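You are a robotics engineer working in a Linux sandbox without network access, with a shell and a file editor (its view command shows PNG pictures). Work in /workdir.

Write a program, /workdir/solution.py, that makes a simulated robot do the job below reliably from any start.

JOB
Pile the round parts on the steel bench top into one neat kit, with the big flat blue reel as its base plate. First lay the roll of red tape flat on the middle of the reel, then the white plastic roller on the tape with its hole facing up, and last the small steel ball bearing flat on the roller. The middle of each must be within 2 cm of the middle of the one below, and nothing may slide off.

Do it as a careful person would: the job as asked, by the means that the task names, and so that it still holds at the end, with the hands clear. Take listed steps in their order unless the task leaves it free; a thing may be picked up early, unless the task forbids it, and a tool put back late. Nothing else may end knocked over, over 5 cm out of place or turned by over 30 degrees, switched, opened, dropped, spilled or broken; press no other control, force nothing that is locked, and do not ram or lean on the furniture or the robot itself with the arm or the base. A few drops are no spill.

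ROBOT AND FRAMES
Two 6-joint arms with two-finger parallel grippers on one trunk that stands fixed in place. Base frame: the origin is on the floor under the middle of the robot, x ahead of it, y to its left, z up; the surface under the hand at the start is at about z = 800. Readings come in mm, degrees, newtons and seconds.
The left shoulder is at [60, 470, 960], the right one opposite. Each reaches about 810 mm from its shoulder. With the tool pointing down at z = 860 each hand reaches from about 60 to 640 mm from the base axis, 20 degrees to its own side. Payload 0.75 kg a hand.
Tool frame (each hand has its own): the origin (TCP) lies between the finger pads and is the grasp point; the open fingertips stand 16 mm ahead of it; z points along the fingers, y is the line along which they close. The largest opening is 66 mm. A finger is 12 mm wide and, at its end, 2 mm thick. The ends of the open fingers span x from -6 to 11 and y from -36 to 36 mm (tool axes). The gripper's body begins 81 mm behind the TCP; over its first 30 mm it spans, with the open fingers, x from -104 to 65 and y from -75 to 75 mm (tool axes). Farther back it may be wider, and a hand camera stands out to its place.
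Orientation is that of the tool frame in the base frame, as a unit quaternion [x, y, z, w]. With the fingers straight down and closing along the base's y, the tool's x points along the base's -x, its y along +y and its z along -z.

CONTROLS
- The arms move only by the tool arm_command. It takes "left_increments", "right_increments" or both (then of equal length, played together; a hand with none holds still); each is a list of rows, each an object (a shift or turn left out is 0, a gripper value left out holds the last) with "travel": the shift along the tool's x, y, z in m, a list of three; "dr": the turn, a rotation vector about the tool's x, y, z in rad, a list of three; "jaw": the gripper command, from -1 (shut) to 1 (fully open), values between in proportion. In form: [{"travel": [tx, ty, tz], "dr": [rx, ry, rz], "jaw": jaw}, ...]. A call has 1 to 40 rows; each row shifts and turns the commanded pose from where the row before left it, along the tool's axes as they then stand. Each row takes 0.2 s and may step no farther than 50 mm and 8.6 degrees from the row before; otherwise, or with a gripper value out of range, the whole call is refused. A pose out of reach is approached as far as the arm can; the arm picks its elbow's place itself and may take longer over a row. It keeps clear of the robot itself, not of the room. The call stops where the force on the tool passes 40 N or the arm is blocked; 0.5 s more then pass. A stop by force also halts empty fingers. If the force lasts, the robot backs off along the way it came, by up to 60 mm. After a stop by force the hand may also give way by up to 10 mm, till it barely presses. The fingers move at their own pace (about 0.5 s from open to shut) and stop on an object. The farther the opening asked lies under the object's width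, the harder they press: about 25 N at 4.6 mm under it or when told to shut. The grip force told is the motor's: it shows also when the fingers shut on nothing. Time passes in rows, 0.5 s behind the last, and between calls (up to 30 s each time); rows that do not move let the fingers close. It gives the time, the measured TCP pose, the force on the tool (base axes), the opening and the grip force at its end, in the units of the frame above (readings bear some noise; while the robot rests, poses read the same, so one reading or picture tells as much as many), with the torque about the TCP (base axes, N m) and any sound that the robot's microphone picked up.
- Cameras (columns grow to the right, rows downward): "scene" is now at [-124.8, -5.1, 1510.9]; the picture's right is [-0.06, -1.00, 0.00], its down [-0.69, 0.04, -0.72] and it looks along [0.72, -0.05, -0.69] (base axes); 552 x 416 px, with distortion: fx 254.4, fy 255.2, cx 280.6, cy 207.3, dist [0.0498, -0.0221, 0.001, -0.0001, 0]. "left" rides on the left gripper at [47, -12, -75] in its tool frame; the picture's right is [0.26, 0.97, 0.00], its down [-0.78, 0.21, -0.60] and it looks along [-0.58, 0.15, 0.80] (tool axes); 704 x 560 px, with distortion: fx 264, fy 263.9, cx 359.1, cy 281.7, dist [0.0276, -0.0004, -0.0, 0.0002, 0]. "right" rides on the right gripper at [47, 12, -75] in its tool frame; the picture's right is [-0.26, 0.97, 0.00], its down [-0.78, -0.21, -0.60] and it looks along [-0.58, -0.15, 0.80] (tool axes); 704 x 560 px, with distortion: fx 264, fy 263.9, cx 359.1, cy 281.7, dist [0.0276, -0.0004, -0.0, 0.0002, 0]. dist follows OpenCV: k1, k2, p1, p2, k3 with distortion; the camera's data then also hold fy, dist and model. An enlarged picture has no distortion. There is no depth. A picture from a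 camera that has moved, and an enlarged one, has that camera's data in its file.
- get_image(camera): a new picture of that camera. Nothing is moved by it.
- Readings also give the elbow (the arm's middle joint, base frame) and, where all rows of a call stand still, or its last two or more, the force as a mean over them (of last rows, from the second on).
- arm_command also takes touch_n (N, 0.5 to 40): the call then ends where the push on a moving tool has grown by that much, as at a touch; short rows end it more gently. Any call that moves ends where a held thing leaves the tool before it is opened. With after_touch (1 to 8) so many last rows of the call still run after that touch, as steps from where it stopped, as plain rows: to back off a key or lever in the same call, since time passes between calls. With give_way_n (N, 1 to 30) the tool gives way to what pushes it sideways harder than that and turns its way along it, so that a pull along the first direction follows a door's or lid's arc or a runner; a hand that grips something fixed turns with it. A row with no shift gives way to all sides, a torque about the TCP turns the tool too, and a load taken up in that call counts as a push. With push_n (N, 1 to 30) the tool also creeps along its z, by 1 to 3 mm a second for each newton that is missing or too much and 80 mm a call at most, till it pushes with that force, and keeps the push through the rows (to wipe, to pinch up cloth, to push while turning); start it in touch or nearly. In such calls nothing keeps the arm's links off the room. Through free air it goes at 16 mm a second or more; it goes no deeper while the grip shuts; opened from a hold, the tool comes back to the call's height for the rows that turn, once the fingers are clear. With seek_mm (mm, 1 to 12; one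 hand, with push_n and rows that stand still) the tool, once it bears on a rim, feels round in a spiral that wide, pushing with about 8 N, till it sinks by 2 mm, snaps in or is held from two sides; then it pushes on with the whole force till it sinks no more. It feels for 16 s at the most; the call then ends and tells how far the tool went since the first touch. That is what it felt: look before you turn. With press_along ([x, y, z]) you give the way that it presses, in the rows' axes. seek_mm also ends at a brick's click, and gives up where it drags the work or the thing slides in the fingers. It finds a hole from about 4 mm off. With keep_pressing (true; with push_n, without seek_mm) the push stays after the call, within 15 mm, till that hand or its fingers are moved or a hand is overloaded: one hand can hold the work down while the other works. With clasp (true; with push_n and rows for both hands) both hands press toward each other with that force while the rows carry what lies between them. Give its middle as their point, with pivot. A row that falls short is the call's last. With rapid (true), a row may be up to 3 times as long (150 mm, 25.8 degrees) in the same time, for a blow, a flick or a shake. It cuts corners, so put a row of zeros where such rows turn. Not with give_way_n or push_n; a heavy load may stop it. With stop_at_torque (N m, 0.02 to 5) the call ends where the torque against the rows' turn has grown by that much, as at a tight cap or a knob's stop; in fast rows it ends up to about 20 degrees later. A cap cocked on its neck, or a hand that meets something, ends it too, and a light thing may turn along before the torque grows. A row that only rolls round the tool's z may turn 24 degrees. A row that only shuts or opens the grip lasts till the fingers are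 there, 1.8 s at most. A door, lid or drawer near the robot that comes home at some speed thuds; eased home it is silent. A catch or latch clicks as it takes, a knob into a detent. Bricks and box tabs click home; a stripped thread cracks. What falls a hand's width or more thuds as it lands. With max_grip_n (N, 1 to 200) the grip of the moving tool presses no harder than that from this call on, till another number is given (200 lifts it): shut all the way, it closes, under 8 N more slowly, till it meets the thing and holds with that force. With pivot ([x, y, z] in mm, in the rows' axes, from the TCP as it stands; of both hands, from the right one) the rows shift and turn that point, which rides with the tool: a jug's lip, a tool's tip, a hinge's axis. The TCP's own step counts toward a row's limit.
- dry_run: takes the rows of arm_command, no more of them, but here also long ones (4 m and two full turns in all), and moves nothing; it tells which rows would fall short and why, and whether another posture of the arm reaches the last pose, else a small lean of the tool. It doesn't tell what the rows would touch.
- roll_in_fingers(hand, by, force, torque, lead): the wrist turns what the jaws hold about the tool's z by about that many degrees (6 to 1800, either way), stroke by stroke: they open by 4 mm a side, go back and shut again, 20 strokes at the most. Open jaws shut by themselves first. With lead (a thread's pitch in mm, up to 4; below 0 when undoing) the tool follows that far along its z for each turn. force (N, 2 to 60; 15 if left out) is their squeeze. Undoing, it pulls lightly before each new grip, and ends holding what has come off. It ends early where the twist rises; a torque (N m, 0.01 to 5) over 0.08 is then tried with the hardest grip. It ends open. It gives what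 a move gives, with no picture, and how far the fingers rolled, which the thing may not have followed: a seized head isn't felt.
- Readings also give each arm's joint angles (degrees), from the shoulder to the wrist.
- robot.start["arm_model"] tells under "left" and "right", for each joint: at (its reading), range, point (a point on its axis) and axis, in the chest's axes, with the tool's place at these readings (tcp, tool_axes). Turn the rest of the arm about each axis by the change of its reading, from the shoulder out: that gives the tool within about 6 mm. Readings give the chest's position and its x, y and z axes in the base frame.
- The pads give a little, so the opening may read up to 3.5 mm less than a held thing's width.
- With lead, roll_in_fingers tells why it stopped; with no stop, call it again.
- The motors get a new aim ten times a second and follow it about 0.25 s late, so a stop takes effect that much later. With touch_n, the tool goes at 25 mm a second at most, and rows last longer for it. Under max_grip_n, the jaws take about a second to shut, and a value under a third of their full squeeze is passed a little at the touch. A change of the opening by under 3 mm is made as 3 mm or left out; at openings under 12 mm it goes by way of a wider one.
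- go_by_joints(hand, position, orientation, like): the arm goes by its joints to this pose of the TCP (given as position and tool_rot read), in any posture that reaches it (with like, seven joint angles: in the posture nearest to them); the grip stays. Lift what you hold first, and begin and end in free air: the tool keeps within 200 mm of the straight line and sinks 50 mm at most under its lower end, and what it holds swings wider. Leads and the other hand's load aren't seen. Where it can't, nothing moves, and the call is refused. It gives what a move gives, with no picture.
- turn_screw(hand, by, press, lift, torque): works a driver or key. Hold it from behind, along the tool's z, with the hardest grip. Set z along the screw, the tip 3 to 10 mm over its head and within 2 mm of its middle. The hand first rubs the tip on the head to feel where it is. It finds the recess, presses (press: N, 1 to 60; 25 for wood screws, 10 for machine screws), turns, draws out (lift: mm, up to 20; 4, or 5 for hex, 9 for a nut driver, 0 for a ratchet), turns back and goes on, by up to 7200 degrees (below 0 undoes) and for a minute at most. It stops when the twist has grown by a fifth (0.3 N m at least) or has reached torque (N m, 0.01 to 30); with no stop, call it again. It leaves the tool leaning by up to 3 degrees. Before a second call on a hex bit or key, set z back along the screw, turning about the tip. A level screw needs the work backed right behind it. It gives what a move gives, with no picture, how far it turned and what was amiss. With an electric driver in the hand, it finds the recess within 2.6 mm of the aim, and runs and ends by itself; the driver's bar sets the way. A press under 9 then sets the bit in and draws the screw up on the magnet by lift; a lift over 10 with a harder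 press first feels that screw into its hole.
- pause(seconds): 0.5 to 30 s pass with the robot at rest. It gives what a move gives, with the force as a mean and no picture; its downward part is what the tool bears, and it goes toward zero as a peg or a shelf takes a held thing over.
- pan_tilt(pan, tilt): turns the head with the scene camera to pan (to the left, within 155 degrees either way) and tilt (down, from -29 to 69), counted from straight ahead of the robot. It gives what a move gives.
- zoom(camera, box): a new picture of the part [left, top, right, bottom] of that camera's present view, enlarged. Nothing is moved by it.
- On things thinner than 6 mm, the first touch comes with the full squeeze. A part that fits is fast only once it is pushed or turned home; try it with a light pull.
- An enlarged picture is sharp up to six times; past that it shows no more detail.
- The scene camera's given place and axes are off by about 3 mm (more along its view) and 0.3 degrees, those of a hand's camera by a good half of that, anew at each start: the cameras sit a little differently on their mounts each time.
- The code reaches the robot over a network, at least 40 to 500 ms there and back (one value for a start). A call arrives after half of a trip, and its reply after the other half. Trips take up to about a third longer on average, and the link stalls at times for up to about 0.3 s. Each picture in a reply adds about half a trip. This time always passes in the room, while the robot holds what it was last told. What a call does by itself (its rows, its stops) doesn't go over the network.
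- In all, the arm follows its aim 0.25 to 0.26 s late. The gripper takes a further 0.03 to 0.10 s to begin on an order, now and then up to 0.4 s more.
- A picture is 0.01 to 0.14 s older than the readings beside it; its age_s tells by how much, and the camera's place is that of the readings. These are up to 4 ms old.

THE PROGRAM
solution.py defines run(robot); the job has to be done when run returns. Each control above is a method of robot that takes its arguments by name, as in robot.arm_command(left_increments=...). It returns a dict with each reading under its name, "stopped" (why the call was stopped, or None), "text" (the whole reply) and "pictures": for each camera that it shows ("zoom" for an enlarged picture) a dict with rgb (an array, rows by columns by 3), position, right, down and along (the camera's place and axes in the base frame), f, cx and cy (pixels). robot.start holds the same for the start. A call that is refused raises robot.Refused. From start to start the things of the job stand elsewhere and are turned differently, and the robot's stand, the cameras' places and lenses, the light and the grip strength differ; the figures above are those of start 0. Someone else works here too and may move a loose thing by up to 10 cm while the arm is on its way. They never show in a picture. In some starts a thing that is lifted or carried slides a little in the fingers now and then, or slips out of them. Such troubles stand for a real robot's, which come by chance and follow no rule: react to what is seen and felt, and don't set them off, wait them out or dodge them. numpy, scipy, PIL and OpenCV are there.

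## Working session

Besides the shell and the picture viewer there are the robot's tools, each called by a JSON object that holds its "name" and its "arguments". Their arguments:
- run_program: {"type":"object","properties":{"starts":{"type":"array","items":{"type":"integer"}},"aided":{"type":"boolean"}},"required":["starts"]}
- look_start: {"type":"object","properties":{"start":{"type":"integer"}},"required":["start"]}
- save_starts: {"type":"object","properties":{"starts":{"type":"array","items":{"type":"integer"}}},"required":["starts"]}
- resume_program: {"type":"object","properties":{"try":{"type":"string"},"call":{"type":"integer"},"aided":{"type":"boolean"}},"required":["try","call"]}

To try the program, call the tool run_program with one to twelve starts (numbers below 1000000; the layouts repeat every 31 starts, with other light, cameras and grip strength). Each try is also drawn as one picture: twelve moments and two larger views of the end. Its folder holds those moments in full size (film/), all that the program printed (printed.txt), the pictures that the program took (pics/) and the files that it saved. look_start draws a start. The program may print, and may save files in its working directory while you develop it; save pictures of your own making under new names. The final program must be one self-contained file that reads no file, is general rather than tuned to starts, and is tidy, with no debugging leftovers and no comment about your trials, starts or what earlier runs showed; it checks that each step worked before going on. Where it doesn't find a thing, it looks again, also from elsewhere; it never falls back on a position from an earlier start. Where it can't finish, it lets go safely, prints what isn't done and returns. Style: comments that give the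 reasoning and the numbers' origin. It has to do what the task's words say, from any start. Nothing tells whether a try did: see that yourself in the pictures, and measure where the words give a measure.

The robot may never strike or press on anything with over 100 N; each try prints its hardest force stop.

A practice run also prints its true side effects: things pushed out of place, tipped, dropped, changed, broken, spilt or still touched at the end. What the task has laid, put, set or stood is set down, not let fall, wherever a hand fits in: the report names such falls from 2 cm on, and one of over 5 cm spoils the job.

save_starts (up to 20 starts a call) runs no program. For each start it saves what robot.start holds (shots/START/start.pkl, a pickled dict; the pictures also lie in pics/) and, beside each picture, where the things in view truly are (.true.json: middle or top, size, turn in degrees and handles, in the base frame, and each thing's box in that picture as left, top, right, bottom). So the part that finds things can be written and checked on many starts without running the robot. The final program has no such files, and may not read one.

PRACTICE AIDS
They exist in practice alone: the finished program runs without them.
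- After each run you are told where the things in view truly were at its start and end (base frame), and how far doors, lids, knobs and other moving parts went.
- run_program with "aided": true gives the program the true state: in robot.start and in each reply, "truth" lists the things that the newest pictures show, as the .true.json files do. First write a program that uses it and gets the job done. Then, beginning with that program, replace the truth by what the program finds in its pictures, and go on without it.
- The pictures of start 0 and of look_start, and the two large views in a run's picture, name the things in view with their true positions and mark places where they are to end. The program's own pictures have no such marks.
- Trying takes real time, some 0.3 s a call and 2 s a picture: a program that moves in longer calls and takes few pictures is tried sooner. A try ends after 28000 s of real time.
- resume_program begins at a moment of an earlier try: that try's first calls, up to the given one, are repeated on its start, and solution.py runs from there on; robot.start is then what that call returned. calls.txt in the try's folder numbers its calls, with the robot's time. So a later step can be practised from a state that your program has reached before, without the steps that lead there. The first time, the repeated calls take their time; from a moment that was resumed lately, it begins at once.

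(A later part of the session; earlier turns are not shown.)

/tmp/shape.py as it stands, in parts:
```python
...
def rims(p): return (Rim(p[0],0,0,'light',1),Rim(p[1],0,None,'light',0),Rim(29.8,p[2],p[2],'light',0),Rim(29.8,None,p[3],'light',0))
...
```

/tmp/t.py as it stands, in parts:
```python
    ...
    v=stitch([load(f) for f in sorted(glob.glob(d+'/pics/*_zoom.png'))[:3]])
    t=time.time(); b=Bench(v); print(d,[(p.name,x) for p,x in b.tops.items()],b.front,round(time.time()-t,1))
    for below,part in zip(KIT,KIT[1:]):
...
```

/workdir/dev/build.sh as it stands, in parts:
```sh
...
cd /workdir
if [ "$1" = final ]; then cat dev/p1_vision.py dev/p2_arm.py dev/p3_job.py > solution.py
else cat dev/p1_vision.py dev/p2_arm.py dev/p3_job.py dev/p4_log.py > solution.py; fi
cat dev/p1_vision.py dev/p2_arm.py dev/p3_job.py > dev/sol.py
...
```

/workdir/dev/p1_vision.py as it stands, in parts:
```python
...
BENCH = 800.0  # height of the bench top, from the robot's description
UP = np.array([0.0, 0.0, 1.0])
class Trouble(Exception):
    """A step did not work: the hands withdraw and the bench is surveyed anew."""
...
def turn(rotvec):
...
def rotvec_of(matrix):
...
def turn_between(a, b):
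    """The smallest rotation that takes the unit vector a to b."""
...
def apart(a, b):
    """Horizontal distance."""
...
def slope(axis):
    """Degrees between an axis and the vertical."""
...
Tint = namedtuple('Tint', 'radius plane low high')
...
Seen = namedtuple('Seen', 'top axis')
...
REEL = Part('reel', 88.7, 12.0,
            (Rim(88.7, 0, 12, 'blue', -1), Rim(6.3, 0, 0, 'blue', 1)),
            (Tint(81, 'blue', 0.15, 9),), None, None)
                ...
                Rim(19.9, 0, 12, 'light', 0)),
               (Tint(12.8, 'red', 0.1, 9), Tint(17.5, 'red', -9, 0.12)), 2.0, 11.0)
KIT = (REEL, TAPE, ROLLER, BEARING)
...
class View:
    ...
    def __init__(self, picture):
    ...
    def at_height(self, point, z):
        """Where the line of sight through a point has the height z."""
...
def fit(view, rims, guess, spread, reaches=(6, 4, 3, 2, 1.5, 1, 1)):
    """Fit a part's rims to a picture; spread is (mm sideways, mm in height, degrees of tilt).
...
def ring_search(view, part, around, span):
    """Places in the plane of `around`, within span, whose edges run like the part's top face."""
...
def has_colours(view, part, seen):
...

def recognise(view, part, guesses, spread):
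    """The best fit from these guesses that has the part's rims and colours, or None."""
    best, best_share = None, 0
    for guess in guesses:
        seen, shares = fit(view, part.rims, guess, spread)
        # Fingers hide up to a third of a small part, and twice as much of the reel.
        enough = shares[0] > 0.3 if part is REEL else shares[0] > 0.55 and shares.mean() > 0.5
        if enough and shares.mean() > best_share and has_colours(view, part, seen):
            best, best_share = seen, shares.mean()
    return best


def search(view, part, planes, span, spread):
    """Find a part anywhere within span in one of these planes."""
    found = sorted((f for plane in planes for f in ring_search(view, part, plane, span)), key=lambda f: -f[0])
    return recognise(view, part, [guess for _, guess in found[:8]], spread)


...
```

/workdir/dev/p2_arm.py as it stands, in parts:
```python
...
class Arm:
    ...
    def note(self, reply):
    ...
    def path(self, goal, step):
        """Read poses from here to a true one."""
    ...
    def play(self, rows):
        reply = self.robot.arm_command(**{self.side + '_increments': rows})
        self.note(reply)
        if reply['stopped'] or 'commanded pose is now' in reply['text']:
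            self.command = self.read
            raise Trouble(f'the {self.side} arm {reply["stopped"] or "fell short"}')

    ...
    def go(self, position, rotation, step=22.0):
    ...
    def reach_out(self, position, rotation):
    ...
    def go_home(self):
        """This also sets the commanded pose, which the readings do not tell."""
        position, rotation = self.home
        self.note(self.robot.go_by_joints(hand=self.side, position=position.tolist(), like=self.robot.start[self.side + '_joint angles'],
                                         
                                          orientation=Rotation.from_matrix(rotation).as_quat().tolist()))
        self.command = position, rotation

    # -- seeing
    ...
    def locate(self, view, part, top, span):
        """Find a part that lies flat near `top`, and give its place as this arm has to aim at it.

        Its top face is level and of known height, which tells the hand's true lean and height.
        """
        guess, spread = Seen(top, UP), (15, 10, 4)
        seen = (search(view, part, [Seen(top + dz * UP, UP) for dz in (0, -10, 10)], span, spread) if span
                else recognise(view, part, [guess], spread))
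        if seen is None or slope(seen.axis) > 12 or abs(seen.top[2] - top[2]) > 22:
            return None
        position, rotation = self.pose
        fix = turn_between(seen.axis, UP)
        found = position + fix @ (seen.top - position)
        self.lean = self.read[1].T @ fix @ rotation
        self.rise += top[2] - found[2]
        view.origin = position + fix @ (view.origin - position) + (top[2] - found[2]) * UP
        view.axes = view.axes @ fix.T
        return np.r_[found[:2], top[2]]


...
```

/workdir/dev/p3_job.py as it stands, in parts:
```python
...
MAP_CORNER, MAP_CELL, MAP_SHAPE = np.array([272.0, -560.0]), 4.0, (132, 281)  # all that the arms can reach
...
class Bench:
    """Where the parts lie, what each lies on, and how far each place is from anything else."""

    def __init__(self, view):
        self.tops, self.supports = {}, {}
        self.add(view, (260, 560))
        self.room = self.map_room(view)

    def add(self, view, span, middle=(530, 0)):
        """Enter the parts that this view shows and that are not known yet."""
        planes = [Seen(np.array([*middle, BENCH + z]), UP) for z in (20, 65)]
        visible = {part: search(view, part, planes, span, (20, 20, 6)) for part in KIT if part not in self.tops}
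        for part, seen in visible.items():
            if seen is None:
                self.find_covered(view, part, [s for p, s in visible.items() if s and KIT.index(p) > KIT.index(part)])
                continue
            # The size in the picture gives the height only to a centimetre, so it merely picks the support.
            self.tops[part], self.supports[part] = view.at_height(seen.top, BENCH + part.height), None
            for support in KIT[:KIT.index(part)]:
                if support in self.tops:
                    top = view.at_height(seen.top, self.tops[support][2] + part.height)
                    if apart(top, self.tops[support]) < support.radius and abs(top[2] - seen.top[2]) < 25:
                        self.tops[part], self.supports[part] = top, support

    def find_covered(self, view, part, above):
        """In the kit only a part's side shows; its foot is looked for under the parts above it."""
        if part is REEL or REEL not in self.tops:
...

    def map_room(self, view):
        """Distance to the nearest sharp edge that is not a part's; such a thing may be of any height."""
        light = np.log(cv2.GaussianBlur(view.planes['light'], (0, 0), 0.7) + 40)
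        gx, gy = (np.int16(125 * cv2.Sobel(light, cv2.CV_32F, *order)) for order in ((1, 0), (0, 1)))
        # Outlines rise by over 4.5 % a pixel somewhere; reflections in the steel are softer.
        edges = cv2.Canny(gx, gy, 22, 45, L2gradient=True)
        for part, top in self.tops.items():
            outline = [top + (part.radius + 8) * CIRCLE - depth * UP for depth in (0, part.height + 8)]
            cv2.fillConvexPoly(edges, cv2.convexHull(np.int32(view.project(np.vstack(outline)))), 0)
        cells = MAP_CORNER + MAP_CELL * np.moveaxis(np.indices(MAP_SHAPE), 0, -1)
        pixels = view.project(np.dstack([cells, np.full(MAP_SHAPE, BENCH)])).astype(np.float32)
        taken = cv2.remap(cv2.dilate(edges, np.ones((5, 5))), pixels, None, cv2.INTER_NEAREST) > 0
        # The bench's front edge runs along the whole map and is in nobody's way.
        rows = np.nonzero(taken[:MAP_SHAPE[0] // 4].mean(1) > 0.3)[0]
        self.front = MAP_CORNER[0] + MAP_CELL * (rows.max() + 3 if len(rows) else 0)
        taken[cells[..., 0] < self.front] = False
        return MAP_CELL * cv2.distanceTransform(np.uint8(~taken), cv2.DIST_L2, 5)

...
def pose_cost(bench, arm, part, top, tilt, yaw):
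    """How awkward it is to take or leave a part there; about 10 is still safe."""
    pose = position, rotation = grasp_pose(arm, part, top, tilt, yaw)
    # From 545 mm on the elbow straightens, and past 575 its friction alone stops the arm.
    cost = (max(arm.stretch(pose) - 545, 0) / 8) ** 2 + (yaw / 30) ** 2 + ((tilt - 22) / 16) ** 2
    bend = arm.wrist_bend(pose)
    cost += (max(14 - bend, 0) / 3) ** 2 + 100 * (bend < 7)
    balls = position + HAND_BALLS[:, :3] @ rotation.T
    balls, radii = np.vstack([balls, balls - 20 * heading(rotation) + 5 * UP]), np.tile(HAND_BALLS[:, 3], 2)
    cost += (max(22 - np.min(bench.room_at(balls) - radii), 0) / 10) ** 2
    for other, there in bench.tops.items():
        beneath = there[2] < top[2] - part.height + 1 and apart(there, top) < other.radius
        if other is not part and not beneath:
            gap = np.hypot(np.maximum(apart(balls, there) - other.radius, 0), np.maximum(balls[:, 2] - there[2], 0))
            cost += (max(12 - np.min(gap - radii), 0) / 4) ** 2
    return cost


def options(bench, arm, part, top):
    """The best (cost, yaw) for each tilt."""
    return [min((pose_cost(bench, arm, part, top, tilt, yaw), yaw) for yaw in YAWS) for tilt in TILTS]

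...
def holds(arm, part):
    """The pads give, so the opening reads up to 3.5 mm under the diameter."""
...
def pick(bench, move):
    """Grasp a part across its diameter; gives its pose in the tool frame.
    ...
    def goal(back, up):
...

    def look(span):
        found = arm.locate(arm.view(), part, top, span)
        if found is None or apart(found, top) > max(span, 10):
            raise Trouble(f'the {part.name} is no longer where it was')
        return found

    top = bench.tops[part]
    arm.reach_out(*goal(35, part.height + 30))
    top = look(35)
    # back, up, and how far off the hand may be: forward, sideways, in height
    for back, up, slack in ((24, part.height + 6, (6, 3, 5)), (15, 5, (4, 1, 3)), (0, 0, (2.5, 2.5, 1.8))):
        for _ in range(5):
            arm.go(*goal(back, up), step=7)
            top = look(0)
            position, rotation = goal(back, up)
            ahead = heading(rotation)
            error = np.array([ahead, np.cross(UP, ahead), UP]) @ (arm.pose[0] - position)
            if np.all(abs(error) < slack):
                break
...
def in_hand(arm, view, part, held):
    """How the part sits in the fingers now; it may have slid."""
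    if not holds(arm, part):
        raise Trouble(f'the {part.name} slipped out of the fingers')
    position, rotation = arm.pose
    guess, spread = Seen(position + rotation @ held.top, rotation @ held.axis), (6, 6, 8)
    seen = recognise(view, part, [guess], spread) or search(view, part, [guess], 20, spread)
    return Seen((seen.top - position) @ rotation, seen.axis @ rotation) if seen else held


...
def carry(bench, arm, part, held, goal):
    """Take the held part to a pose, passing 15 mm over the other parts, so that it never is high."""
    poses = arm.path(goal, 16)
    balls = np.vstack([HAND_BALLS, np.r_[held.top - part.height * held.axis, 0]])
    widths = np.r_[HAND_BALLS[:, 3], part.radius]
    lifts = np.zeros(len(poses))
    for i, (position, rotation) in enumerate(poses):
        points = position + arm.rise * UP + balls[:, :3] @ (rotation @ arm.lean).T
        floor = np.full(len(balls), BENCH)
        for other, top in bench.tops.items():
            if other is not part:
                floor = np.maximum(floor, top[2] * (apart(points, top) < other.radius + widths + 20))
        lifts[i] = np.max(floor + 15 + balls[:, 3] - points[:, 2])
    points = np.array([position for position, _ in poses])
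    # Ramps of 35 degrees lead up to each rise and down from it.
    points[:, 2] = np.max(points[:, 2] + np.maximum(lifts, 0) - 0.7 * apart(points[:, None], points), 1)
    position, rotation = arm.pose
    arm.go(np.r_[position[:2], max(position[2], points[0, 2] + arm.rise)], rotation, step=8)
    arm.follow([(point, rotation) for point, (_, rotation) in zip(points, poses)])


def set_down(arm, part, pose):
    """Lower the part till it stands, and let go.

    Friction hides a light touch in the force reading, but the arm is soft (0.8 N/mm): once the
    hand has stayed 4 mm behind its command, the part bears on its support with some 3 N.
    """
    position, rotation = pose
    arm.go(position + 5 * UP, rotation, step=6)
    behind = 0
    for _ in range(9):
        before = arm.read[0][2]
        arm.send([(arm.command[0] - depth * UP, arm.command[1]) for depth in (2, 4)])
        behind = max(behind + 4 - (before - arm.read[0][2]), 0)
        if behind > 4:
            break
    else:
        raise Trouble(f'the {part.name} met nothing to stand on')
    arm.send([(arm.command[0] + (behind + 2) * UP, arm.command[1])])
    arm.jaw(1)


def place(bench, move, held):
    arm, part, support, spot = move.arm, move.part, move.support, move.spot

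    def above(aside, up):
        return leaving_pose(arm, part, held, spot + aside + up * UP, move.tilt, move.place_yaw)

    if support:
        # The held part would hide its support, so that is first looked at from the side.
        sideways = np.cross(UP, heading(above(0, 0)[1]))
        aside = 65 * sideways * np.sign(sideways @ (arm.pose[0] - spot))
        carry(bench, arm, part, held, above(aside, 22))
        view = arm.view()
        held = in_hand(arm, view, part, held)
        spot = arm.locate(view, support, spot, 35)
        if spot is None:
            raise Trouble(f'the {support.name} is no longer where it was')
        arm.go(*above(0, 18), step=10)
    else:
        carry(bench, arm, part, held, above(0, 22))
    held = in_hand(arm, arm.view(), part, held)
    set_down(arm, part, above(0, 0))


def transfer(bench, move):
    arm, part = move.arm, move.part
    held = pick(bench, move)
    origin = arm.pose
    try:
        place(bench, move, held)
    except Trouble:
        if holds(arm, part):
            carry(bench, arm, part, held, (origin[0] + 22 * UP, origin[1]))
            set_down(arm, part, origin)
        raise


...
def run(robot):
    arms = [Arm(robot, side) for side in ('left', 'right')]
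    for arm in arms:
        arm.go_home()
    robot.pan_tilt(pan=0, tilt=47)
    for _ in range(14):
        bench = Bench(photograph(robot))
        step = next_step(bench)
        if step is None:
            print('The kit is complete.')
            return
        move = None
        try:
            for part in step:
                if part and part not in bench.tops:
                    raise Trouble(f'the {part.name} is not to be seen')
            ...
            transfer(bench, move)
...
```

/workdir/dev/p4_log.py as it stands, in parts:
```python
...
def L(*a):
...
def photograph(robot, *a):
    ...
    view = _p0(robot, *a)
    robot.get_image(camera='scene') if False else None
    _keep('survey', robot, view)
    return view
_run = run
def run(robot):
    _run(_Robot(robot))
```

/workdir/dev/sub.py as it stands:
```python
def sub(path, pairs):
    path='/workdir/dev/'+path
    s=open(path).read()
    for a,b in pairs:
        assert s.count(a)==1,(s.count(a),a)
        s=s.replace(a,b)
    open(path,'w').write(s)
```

View /workdir/start0/pics/000_scene.png

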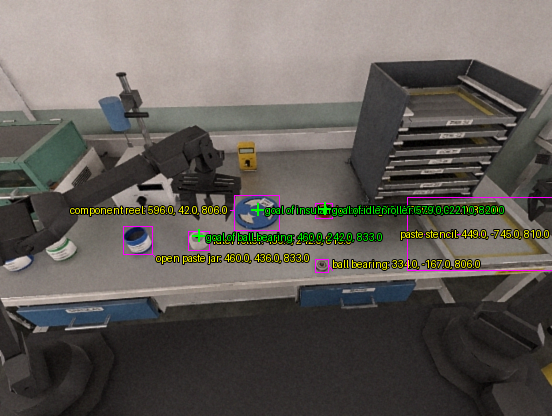

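```bash
cd /workdir/dev; cp p1_vision.py /tmp/p1.bak; cp p2_arm.py /tmp/p2.bak; cp p3_job.py /tmp/p3.bak
cat > /tmp/e1.py <<'EOF'
import sys; sys.path.insert(0,'/workdir/dev')
from sub import sub
sub('p1_vision.py', [
("""(Tint(12.8, 'red', 0.1, 9), Tint(17.5, 'red', -9, 0.12))""", """(Tint(12.8, 'red', 0.06, 9), Tint(17.5, 'red', -9, 0.12))"""),
('''def recognise(view, part, guesses, spread):
    """The best fit from these guesses that has the part's rims and colours, or None."""
    best, best_share = None, 0
    for guess in guesses:
        seen, shares = fit(view, part.rims, guess, spread)
        # Fingers hide up to a third of a small part, and twice as much of the reel.
        enough = shares[0] > 0.3 if part is REEL else shares[0] > 0.55 and shares.mean() > 0.5
        if enough and shares.mean() > best_share and has_colours(view, part, seen):
            best, best_share = seen, shares.mean()
    return best


def search(view, part, planes, span, spread):
    """Find a part anywhere within span in one of these planes."""
    found = sorted((f for plane in planes for f in ring_search(view, part, plane, span)), key=lambda f: -f[0])
    return recognise(view, part, [guess for _, guess in found[:8]], spread)
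''','''def recognise(view, part, guesses, spread, least, coloured=True):
    """The best fit from these guesses in which at least that share of the rims shows, or None."""
    best = None
    for guess in guesses:
        seen, shares = fit(view, part.rims, guess, spread)
        # The reel's hub is mostly covered, and the hand hides more of it than of a small part.
        share = shares[0] + 0.2 if part is REEL else min(shares[0], shares.mean())
        if share > least and (not coloured or has_colours(view, part, seen)):
            best, least = seen, share
    return best


def candidates(view, part, planes, span):
    """Guesses for a part that lies anywhere within span in one of these planes."""
    found = sorted((f for plane in planes for f in ring_search(view, part, plane, span)), key=lambda f: -f[0])
    return [guess for _, guess in found[:8]]
'''),
])
sub('p2_arm.py', [
('''        self.note(self.robot.go_by_joints(hand=self.side, position=position.tolist(), like=self.robot.start[self.side + '_joint angles'],
                                         
                                          orientation=Rotation.from_matrix(rotation).as_quat().tolist()))
        self.command = position, rotation
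''','''        try:
            reply = self.robot.go_by_joints(hand=self.side, position=position.tolist(),
                                            orientation=Rotation.from_matrix(rotation).as_quat().tolist(),
                                            like=self.robot.start[self.side + '_joint angles'])
        except self.robot.Refused as refusal:
            raise Trouble(f'the {self.side} arm finds no way home') from refusal
        self.command = position, rotation
        self.check(reply)
'''),
('''        reply = self.robot.arm_command(**{self.side + '_increments': rows})
        self.note(reply)
        if reply''','''        self.check(self.robot.arm_command(**{self.side + '_increments': rows}))

    def check(self, reply):
        self.note(reply)
        if reply'''),
('''        guess, spread = Seen(top, UP), (15, 10, 4)
        seen = (search(view, part, [Seen(top + dz * UP, UP) for dz in (0, -10, 10)], span, spread) if span
                else recognise(view, part, [guess], spread))
        if seen is None or slope(seen.axis) > 12 or abs(seen.top[2] - top[2]) > 22:
            return None
        position, rotation = self.pose
        fix = turn_between(seen.axis, UP)
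        found = position + fix @ (seen.top - position)
''','''        # Fingers hide up to a third of the rims. From close by, glare takes away more, and the colours.
        if span > 10:
            guesses = candidates(view, part, [Seen(top + dz * UP, UP) for dz in (0, -10, 10)], span)
            seen = recognise(view, part, guesses, (15, 10, 4), 0.5)
        else:
            seen = recognise(view, part, [Seen(top, UP)], (15, 10, 4), 0.45, coloured=False)
        if seen is None or slope(seen.axis) > 12 or abs(seen.top[2] - top[2]) > 22:
            return None
        position, rotation = self.pose
        fix = turn_between(seen.axis, UP)
        found = position + fix @ (seen.top - position)
        if span <= 10 and np.linalg.norm(found - top) > span:
            return None
'''),
])
sub('p3_job.py', [
('''    def __init__(self, view):
        self.tops, self.supports = {}, {}
        self.add(view, (260, 560))
        self.room = self.map_room(view)

    def add(self, view, span, middle=(530, 0)):
        """Enter the parts that this view shows and that are not known yet."""
        planes = [Seen(np.array([*middle, BENCH + z]), UP) for z in (20, 65)]
        visible = {part: search(view, part, planes, span, (20, 20, 6)) for part in KIT if part not in self.tops}
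        for part, seen in visible.items():
            if seen is None:
                self.find_covered(view, part, [s for p, s in visible.items() if s and KIT.index(p) > KIT.index(part)])
                continue
            # The size in the picture gives the height only to a centimetre, so it merely picks the support.
            self.tops[part], self.supports[part] = view.at_height(seen.top, BENCH + part.height), None
            for support in KIT[:KIT.index(part)]:
                if support in self.tops:
                    top = view.at_height(seen.top, self.tops[support][2] + part.height)
                    if apart(top, self.tops[support]) < support.radius and abs(top[2] - seen.top[2]) < 25:
                        self.tops[part], self.supports[part] = top, support

    def find_covered(self, view, part, above):
''','''    def __init__(self, view, failures):
        self.view, self.failures = view, failures
        self.tops, self.supports = {}, {}
        planes = [Seen(np.array([530, 0, BENCH + z]), UP) for z in (20, 65)]
        # Nothing hides a free part from up here, so most of its rims have to show.
        visible = [recognise(view, part, candidates(view, part, planes, (260, 560)), (20, 20, 6), 0.66) for part in KIT]
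        for i, part in enumerate(KIT):
            if visible[i]:
                self.enter(view, part, visible[i].top)
            else:
                self.find_covered(view, part, [seen for seen in visible[i + 1:] if seen])
        self.map_room()

    def enter(self, view, part, point):
        """A part's size in the picture gives its height only to a centimetre: that merely picks the support."""
        self.tops[part], self.supports[part] = view.at_height(point, BENCH + part.height), None
        for support in KIT[:KIT.index(part)]:
            if support in self.tops:
                top = view.at_height(point, self.tops[support][2] + part.height)
                if apart(top, self.tops[support]) < support.radius and abs(top[2] - point[2]) < 25:
                    self.tops[part], self.supports[part] = top, support

    def find_covered(self, view, part, above):
'''),
('''    def map_room(self, view):
        """Distance to the nearest sharp edge that is not a part's; such a thing may be of any height."""
''','''    def map_room(self):
        """Distance to the nearest sharp edge that is not a part's; such a thing may be of any height."""
        view = self.view
'''),
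('''        return MAP_CELL * cv2.distanceTransform''','''        self.room = MAP_CELL * cv2.distanceTransform'''),
('''            cost += (max(12 - np.min(gap - radii), 0) / 4) ** 2
    return cost
''','''            cost += (max(12 - np.min(gap - radii), 0) / 4) ** 2
    # What has failed here is tried another way.
    for who, what, there, attitude in bench.failures:
        if who is arm and what is part and apart(there, top) < 25:
            cost += 5 * np.exp(-(np.degrees(np.linalg.norm(rotvec_of(attitude.T @ rotation))) / 20) ** 2)
    return cost
'''),
('''    def look(span):
        found = arm.locate(arm.view(), part, top, span)
        if found is None or apart(found, top) > max(span, 10):
            raise Trouble(f'the {part.name} is no longer where it was')
        return found

    top = bench.tops[part]
    arm.reach_out(*goal(35, part.height + 30))
    top = look(35)
    # back, up, and how far off the hand may be: forward, sideways, in height
    for back, up, slack in ((24, part.height + 6, (6, 3, 5)), (15, 5, (4, 1, 3)), (0, 0, (2.5, 2.5, 1.8))):
        for _ in range(5):
            arm.go(*goal(back, up), step=7)
            top = look(0)
            position, rotation = goal(back, up)
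''','''    def look(span):
        found = arm.locate(arm.view(), part, top, span)
        if found is None and span >= 10:
            raise Trouble(f'the {part.name} is no longer where it was')
        return top if found is None else found

    top = bench.tops[part]
    arm.reach_out(*goal(35, part.height + 30))
    top = look(35)
    # back, up, how far a new look may move the aim (the lower the camera, the flatter and less
    # telling its view), and how far off the hand may be: forward, sideways, in height
    for back, up, span, slack in ((24, part.height + 6, 10, (6, 3, 5)), (15, 5, 3.5, (4, 1, 3)),
                                  (0, 0, None, (2.5, 2.5, 1.8))):
        for _ in range(5):
            arm.go(*goal(back, up), step=7)
            top = look(span) if span else top
            position, rotation = goal(back, up)
'''),
('''    guess, spread = Seen(position + rotation @ held.top, rotation @ held.axis), (6, 6, 8)
    seen = recognise(view, part, [guess], spread) or search(view, part, [guess], 20, spread)
    return Seen((seen.top - position) @ rotation, seen.axis @ rotation) if seen else held
''','''    top, axis = position + rotation @ held.top, rotation @ held.axis
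    # Between the pads it can only sink, shift ahead or back, and swivel about the jaws' line.
    guesses = [Seen(top - sink * UP, turn(np.radians(swivel) * rotation[:, 1]) @ axis)
               for sink in (0, 6, 12, 18) for swivel in (0, -12, 12)]
    guesses += candidates(view, part, guesses[::3], 15)
    seen = recognise(view, part, guesses, (6, 6, 8), 0.45, coloured=False)
    if seen is None:
        raise Trouble(f'it is not clear how the {part.name} sits in the fingers')
    return Seen((seen.top - position) @ rotation, seen.axis @ rotation)
'''),
('''    """Take the held part to a pose, passing 15 mm over the other parts, so that it never is high."""''',
 '''    """Take the held part to a pose, 24 mm over whatever it passes.

    That is enough should it sink in the fingers, and it would not fall far should it slip out.
    """'''),
("floor + 15 + balls","floor + 24 + balls"),
('''    arm.go(position + 5 * UP, rotation, step=6)
    behind = 0
    for _ in range(9):''','''    arm.go(position + 12 * UP, rotation, step=6)
    behind = 0
    for _ in range(11):'''),
("carry(bench, arm, part, held, above(aside, 22))","carry(bench, arm, part, held, above(aside, 26))"),
("arm.go(*above(0, 18), step=10)","arm.go(*above(0, 24), step=10)"),
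("carry(bench, arm, part, held, above(0, 22))","carry(bench, arm, part, held, above(0, 24))"),
('''    held = pick(bench, move)
    origin = arm.pose
    try:
        place(bench, move, held)
    except Trouble:
        if holds(arm, part):
            carry(bench, arm, part, held, (origin[0] + 22 * UP, origin[1]))
            set_down(arm, part, origin)
        raise
''','''    held, where, yaw = None, bench.tops[part], move.pick_yaw
    try:
        held = pick(bench, move)
        origin, where, yaw = arm.pose, move.spot, move.place_yaw
        place(bench, move, held)
    except Trouble:
        bench.failures.append((arm, part, where, arm.attitude(where, move.tilt, yaw)))
        if held and holds(arm, part):
            carry(bench, arm, part, held, (origin[0] + 24 * UP, origin[1]))
            set_down(arm, part, origin)
        raise
'''),
('''    for _ in range(14):
        bench = Bench(photograph(robot))''','''    failures = []
    for _ in range(14):
        bench = Bench(photograph(robot), failures)'''),
])
sub('p4_log.py', [
("""    robot.get_image(camera='scene') if False else None\n""",""),
("""_run = run\n""","""_r0 = recognise
def recognise(view, part, guesses, spread, least, coloured=True):
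    r = _r0(view, part, guesses, spread, least, coloured)
    if r is not None:
        L('     rec', part.name, least, 'shares', (100 * fit(view, part.rims, r, spread, (1,))[1]).round(), r.top, f'{slope(r.axis):.1f}deg')
    else:
        L('     rec', part.name, least, 'NONE')
    return r
_run = run
"""),
])
EOF
python3 /tmp/e1.py && ./build.sh && cd .. && sed -i 's/Bench(v)/Bench(v,[])/' /tmp/t.py && python3 /tmp/t.py 2>&1 | head -50
```

```text
1027 solution.py
runs/006_start15 [('reel', array([616., -25., 812.])), ('tape', array([ 546., -233.,  819.])), ('roller', array([617., 271., 830.])), ('bearing', array([ 456., -177.,  812.]))] 312.0 1.5
    right tape 13.2 46 40 0 reel [616. -25. 812.] 1.5
    left roller 19.6 22 0 0 None [380. 120. 800.] 1.8
    right bearing 15.5 46 -60 0 roller [616. -25. 861.] 2.0
runs/006_start35 [('reel', array([589.,  -5., 812.])), ('tape', array([ 571., -185.,  819.])), ('roller', array([350., 167., 830.])), ('bearing', array([ 344., -302.,  812.]))] 316.0 1.4
    right tape 8.5 46 -40 0 reel [589.  -5. 812.] 1.5
    right roller 8.8 46 0 0 tape [589.  -5. 831.] 1.9
    right bearing 15.8 22 -12 0 None [380.  60. 800.] 2.1
runs/006_start41 [('reel', array([569.,  -8., 812.])), ('tape', array([ 361., -182.,  819.])), ('roller', array([486., 281., 830.])), ('bearing', array([330., -79., 812.]))] 308.0 1.4
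    right tape 7.6 42 -60 0 reel [569.  -8. 812.] 1.6
    left roller 9.7 46 60 0 tape [569.  -8. 831.] 2.0
    left bearing 7.1 46 -40 0 roller [569.  -8. 861.] 2.3
runs/007_start19 [('reel', array([604., -92., 812.])), ('tape', array([ 510., -411.,  819.])), ('roller', array([513., 133., 830.])), ('bearing', array([ 360., -370.,  812.]))] 320.0 1.6
    right tape 3.5 34 -40 0 reel [604. -92. 812.] 0.0
    left roller 9.0 22 0 0 None [380.  30. 800.] 1.7
    right bearing 6.0 38 -60 0 roller [604. -92. 861.] 0.0
runs/007_start24 [('reel', array([518., -96., 812.])), ('tape', array([ 640., -356.,  819.])), ('roller', array([409.,  80., 830.])), ('bearing', array([ 322., -252.,  812.]))] 316.0 1.6
    right tape 7.3 28 -40 0 reel [518. -96. 812.] 1.2
    right roller 1.1 34 0 0 tape [518. -96. 831.] 0.0
    right bearing 0.1 22 0 0 roller [518. -96. 861.] 0.0
runs/007_start43 [('reel', array([ 496., -141.,  812.])), ('tape', array([ 629., -352.,  819.])), ('roller', array([506.,  45., 830.])), ('bearing', array([ 327., -382.,  812.]))] 316.0 1.5
    right tape 4.6 28 -40 0 reel [ 496. -141.  812.] 0.0
    right roller 3.9 42 0 25 tape [ 496. -141.  831.] 0.0
    right bearing 0.4 15 0 0 roller [ 496. -141.  861.] 0.0
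runs/007_start52 [('reel', array([ 522., -143.,  812.])), ('tape', array([ 455., -362.,  819.])), ('roller', array([462.,  84., 830.])), ('bearing', array([ 375., -403.,  812.]))] 312.0 1.4
    right tape 0.0 22 0 0 reel [ 522. -143.  812.] 0.0
    right roller 4.1 42 0 -25 tape [ 522. -143.  831.] 0.0
    right bearing 0.5 22 -12 0 roller [ 522. -143.  861.] 0.0
runs/007_start60 [('reel', array([422., -69., 812.])), ('tape', array([ 662., -272.,  819.])), ('roller', array([453., 127., 830.])), ('bearing', array([ 452., -353.,  812.]))] 360.0 1.4
    right tape 0.3 28 0 0 reel [422. -69. 812.] 0.0
    left roller 1.3 34 12 0 tape [422. -69. 831.] 0.0
    right bearing 0.0 22 0 0 roller [422. -69. 861.] 0.0
runs/007_start75 [('reel', array([ 577., -109.,  812.])), ('tape', array([ 639., -344.,  819.])), ('roller', array([370., 111., 830.])), ('bearing', array([ 394., -202.,  812.]))] 364.0 1.4
    right tape 13.5 28 -25 0 reel [ 577. -109.  812.] 1.3
    right roller 1.2 34 0 0 tape [ 577. -109.  831.] 0.0
    right bearing 0.9 28 12 0 roller [ 577. -109.  861.] 0.0
```

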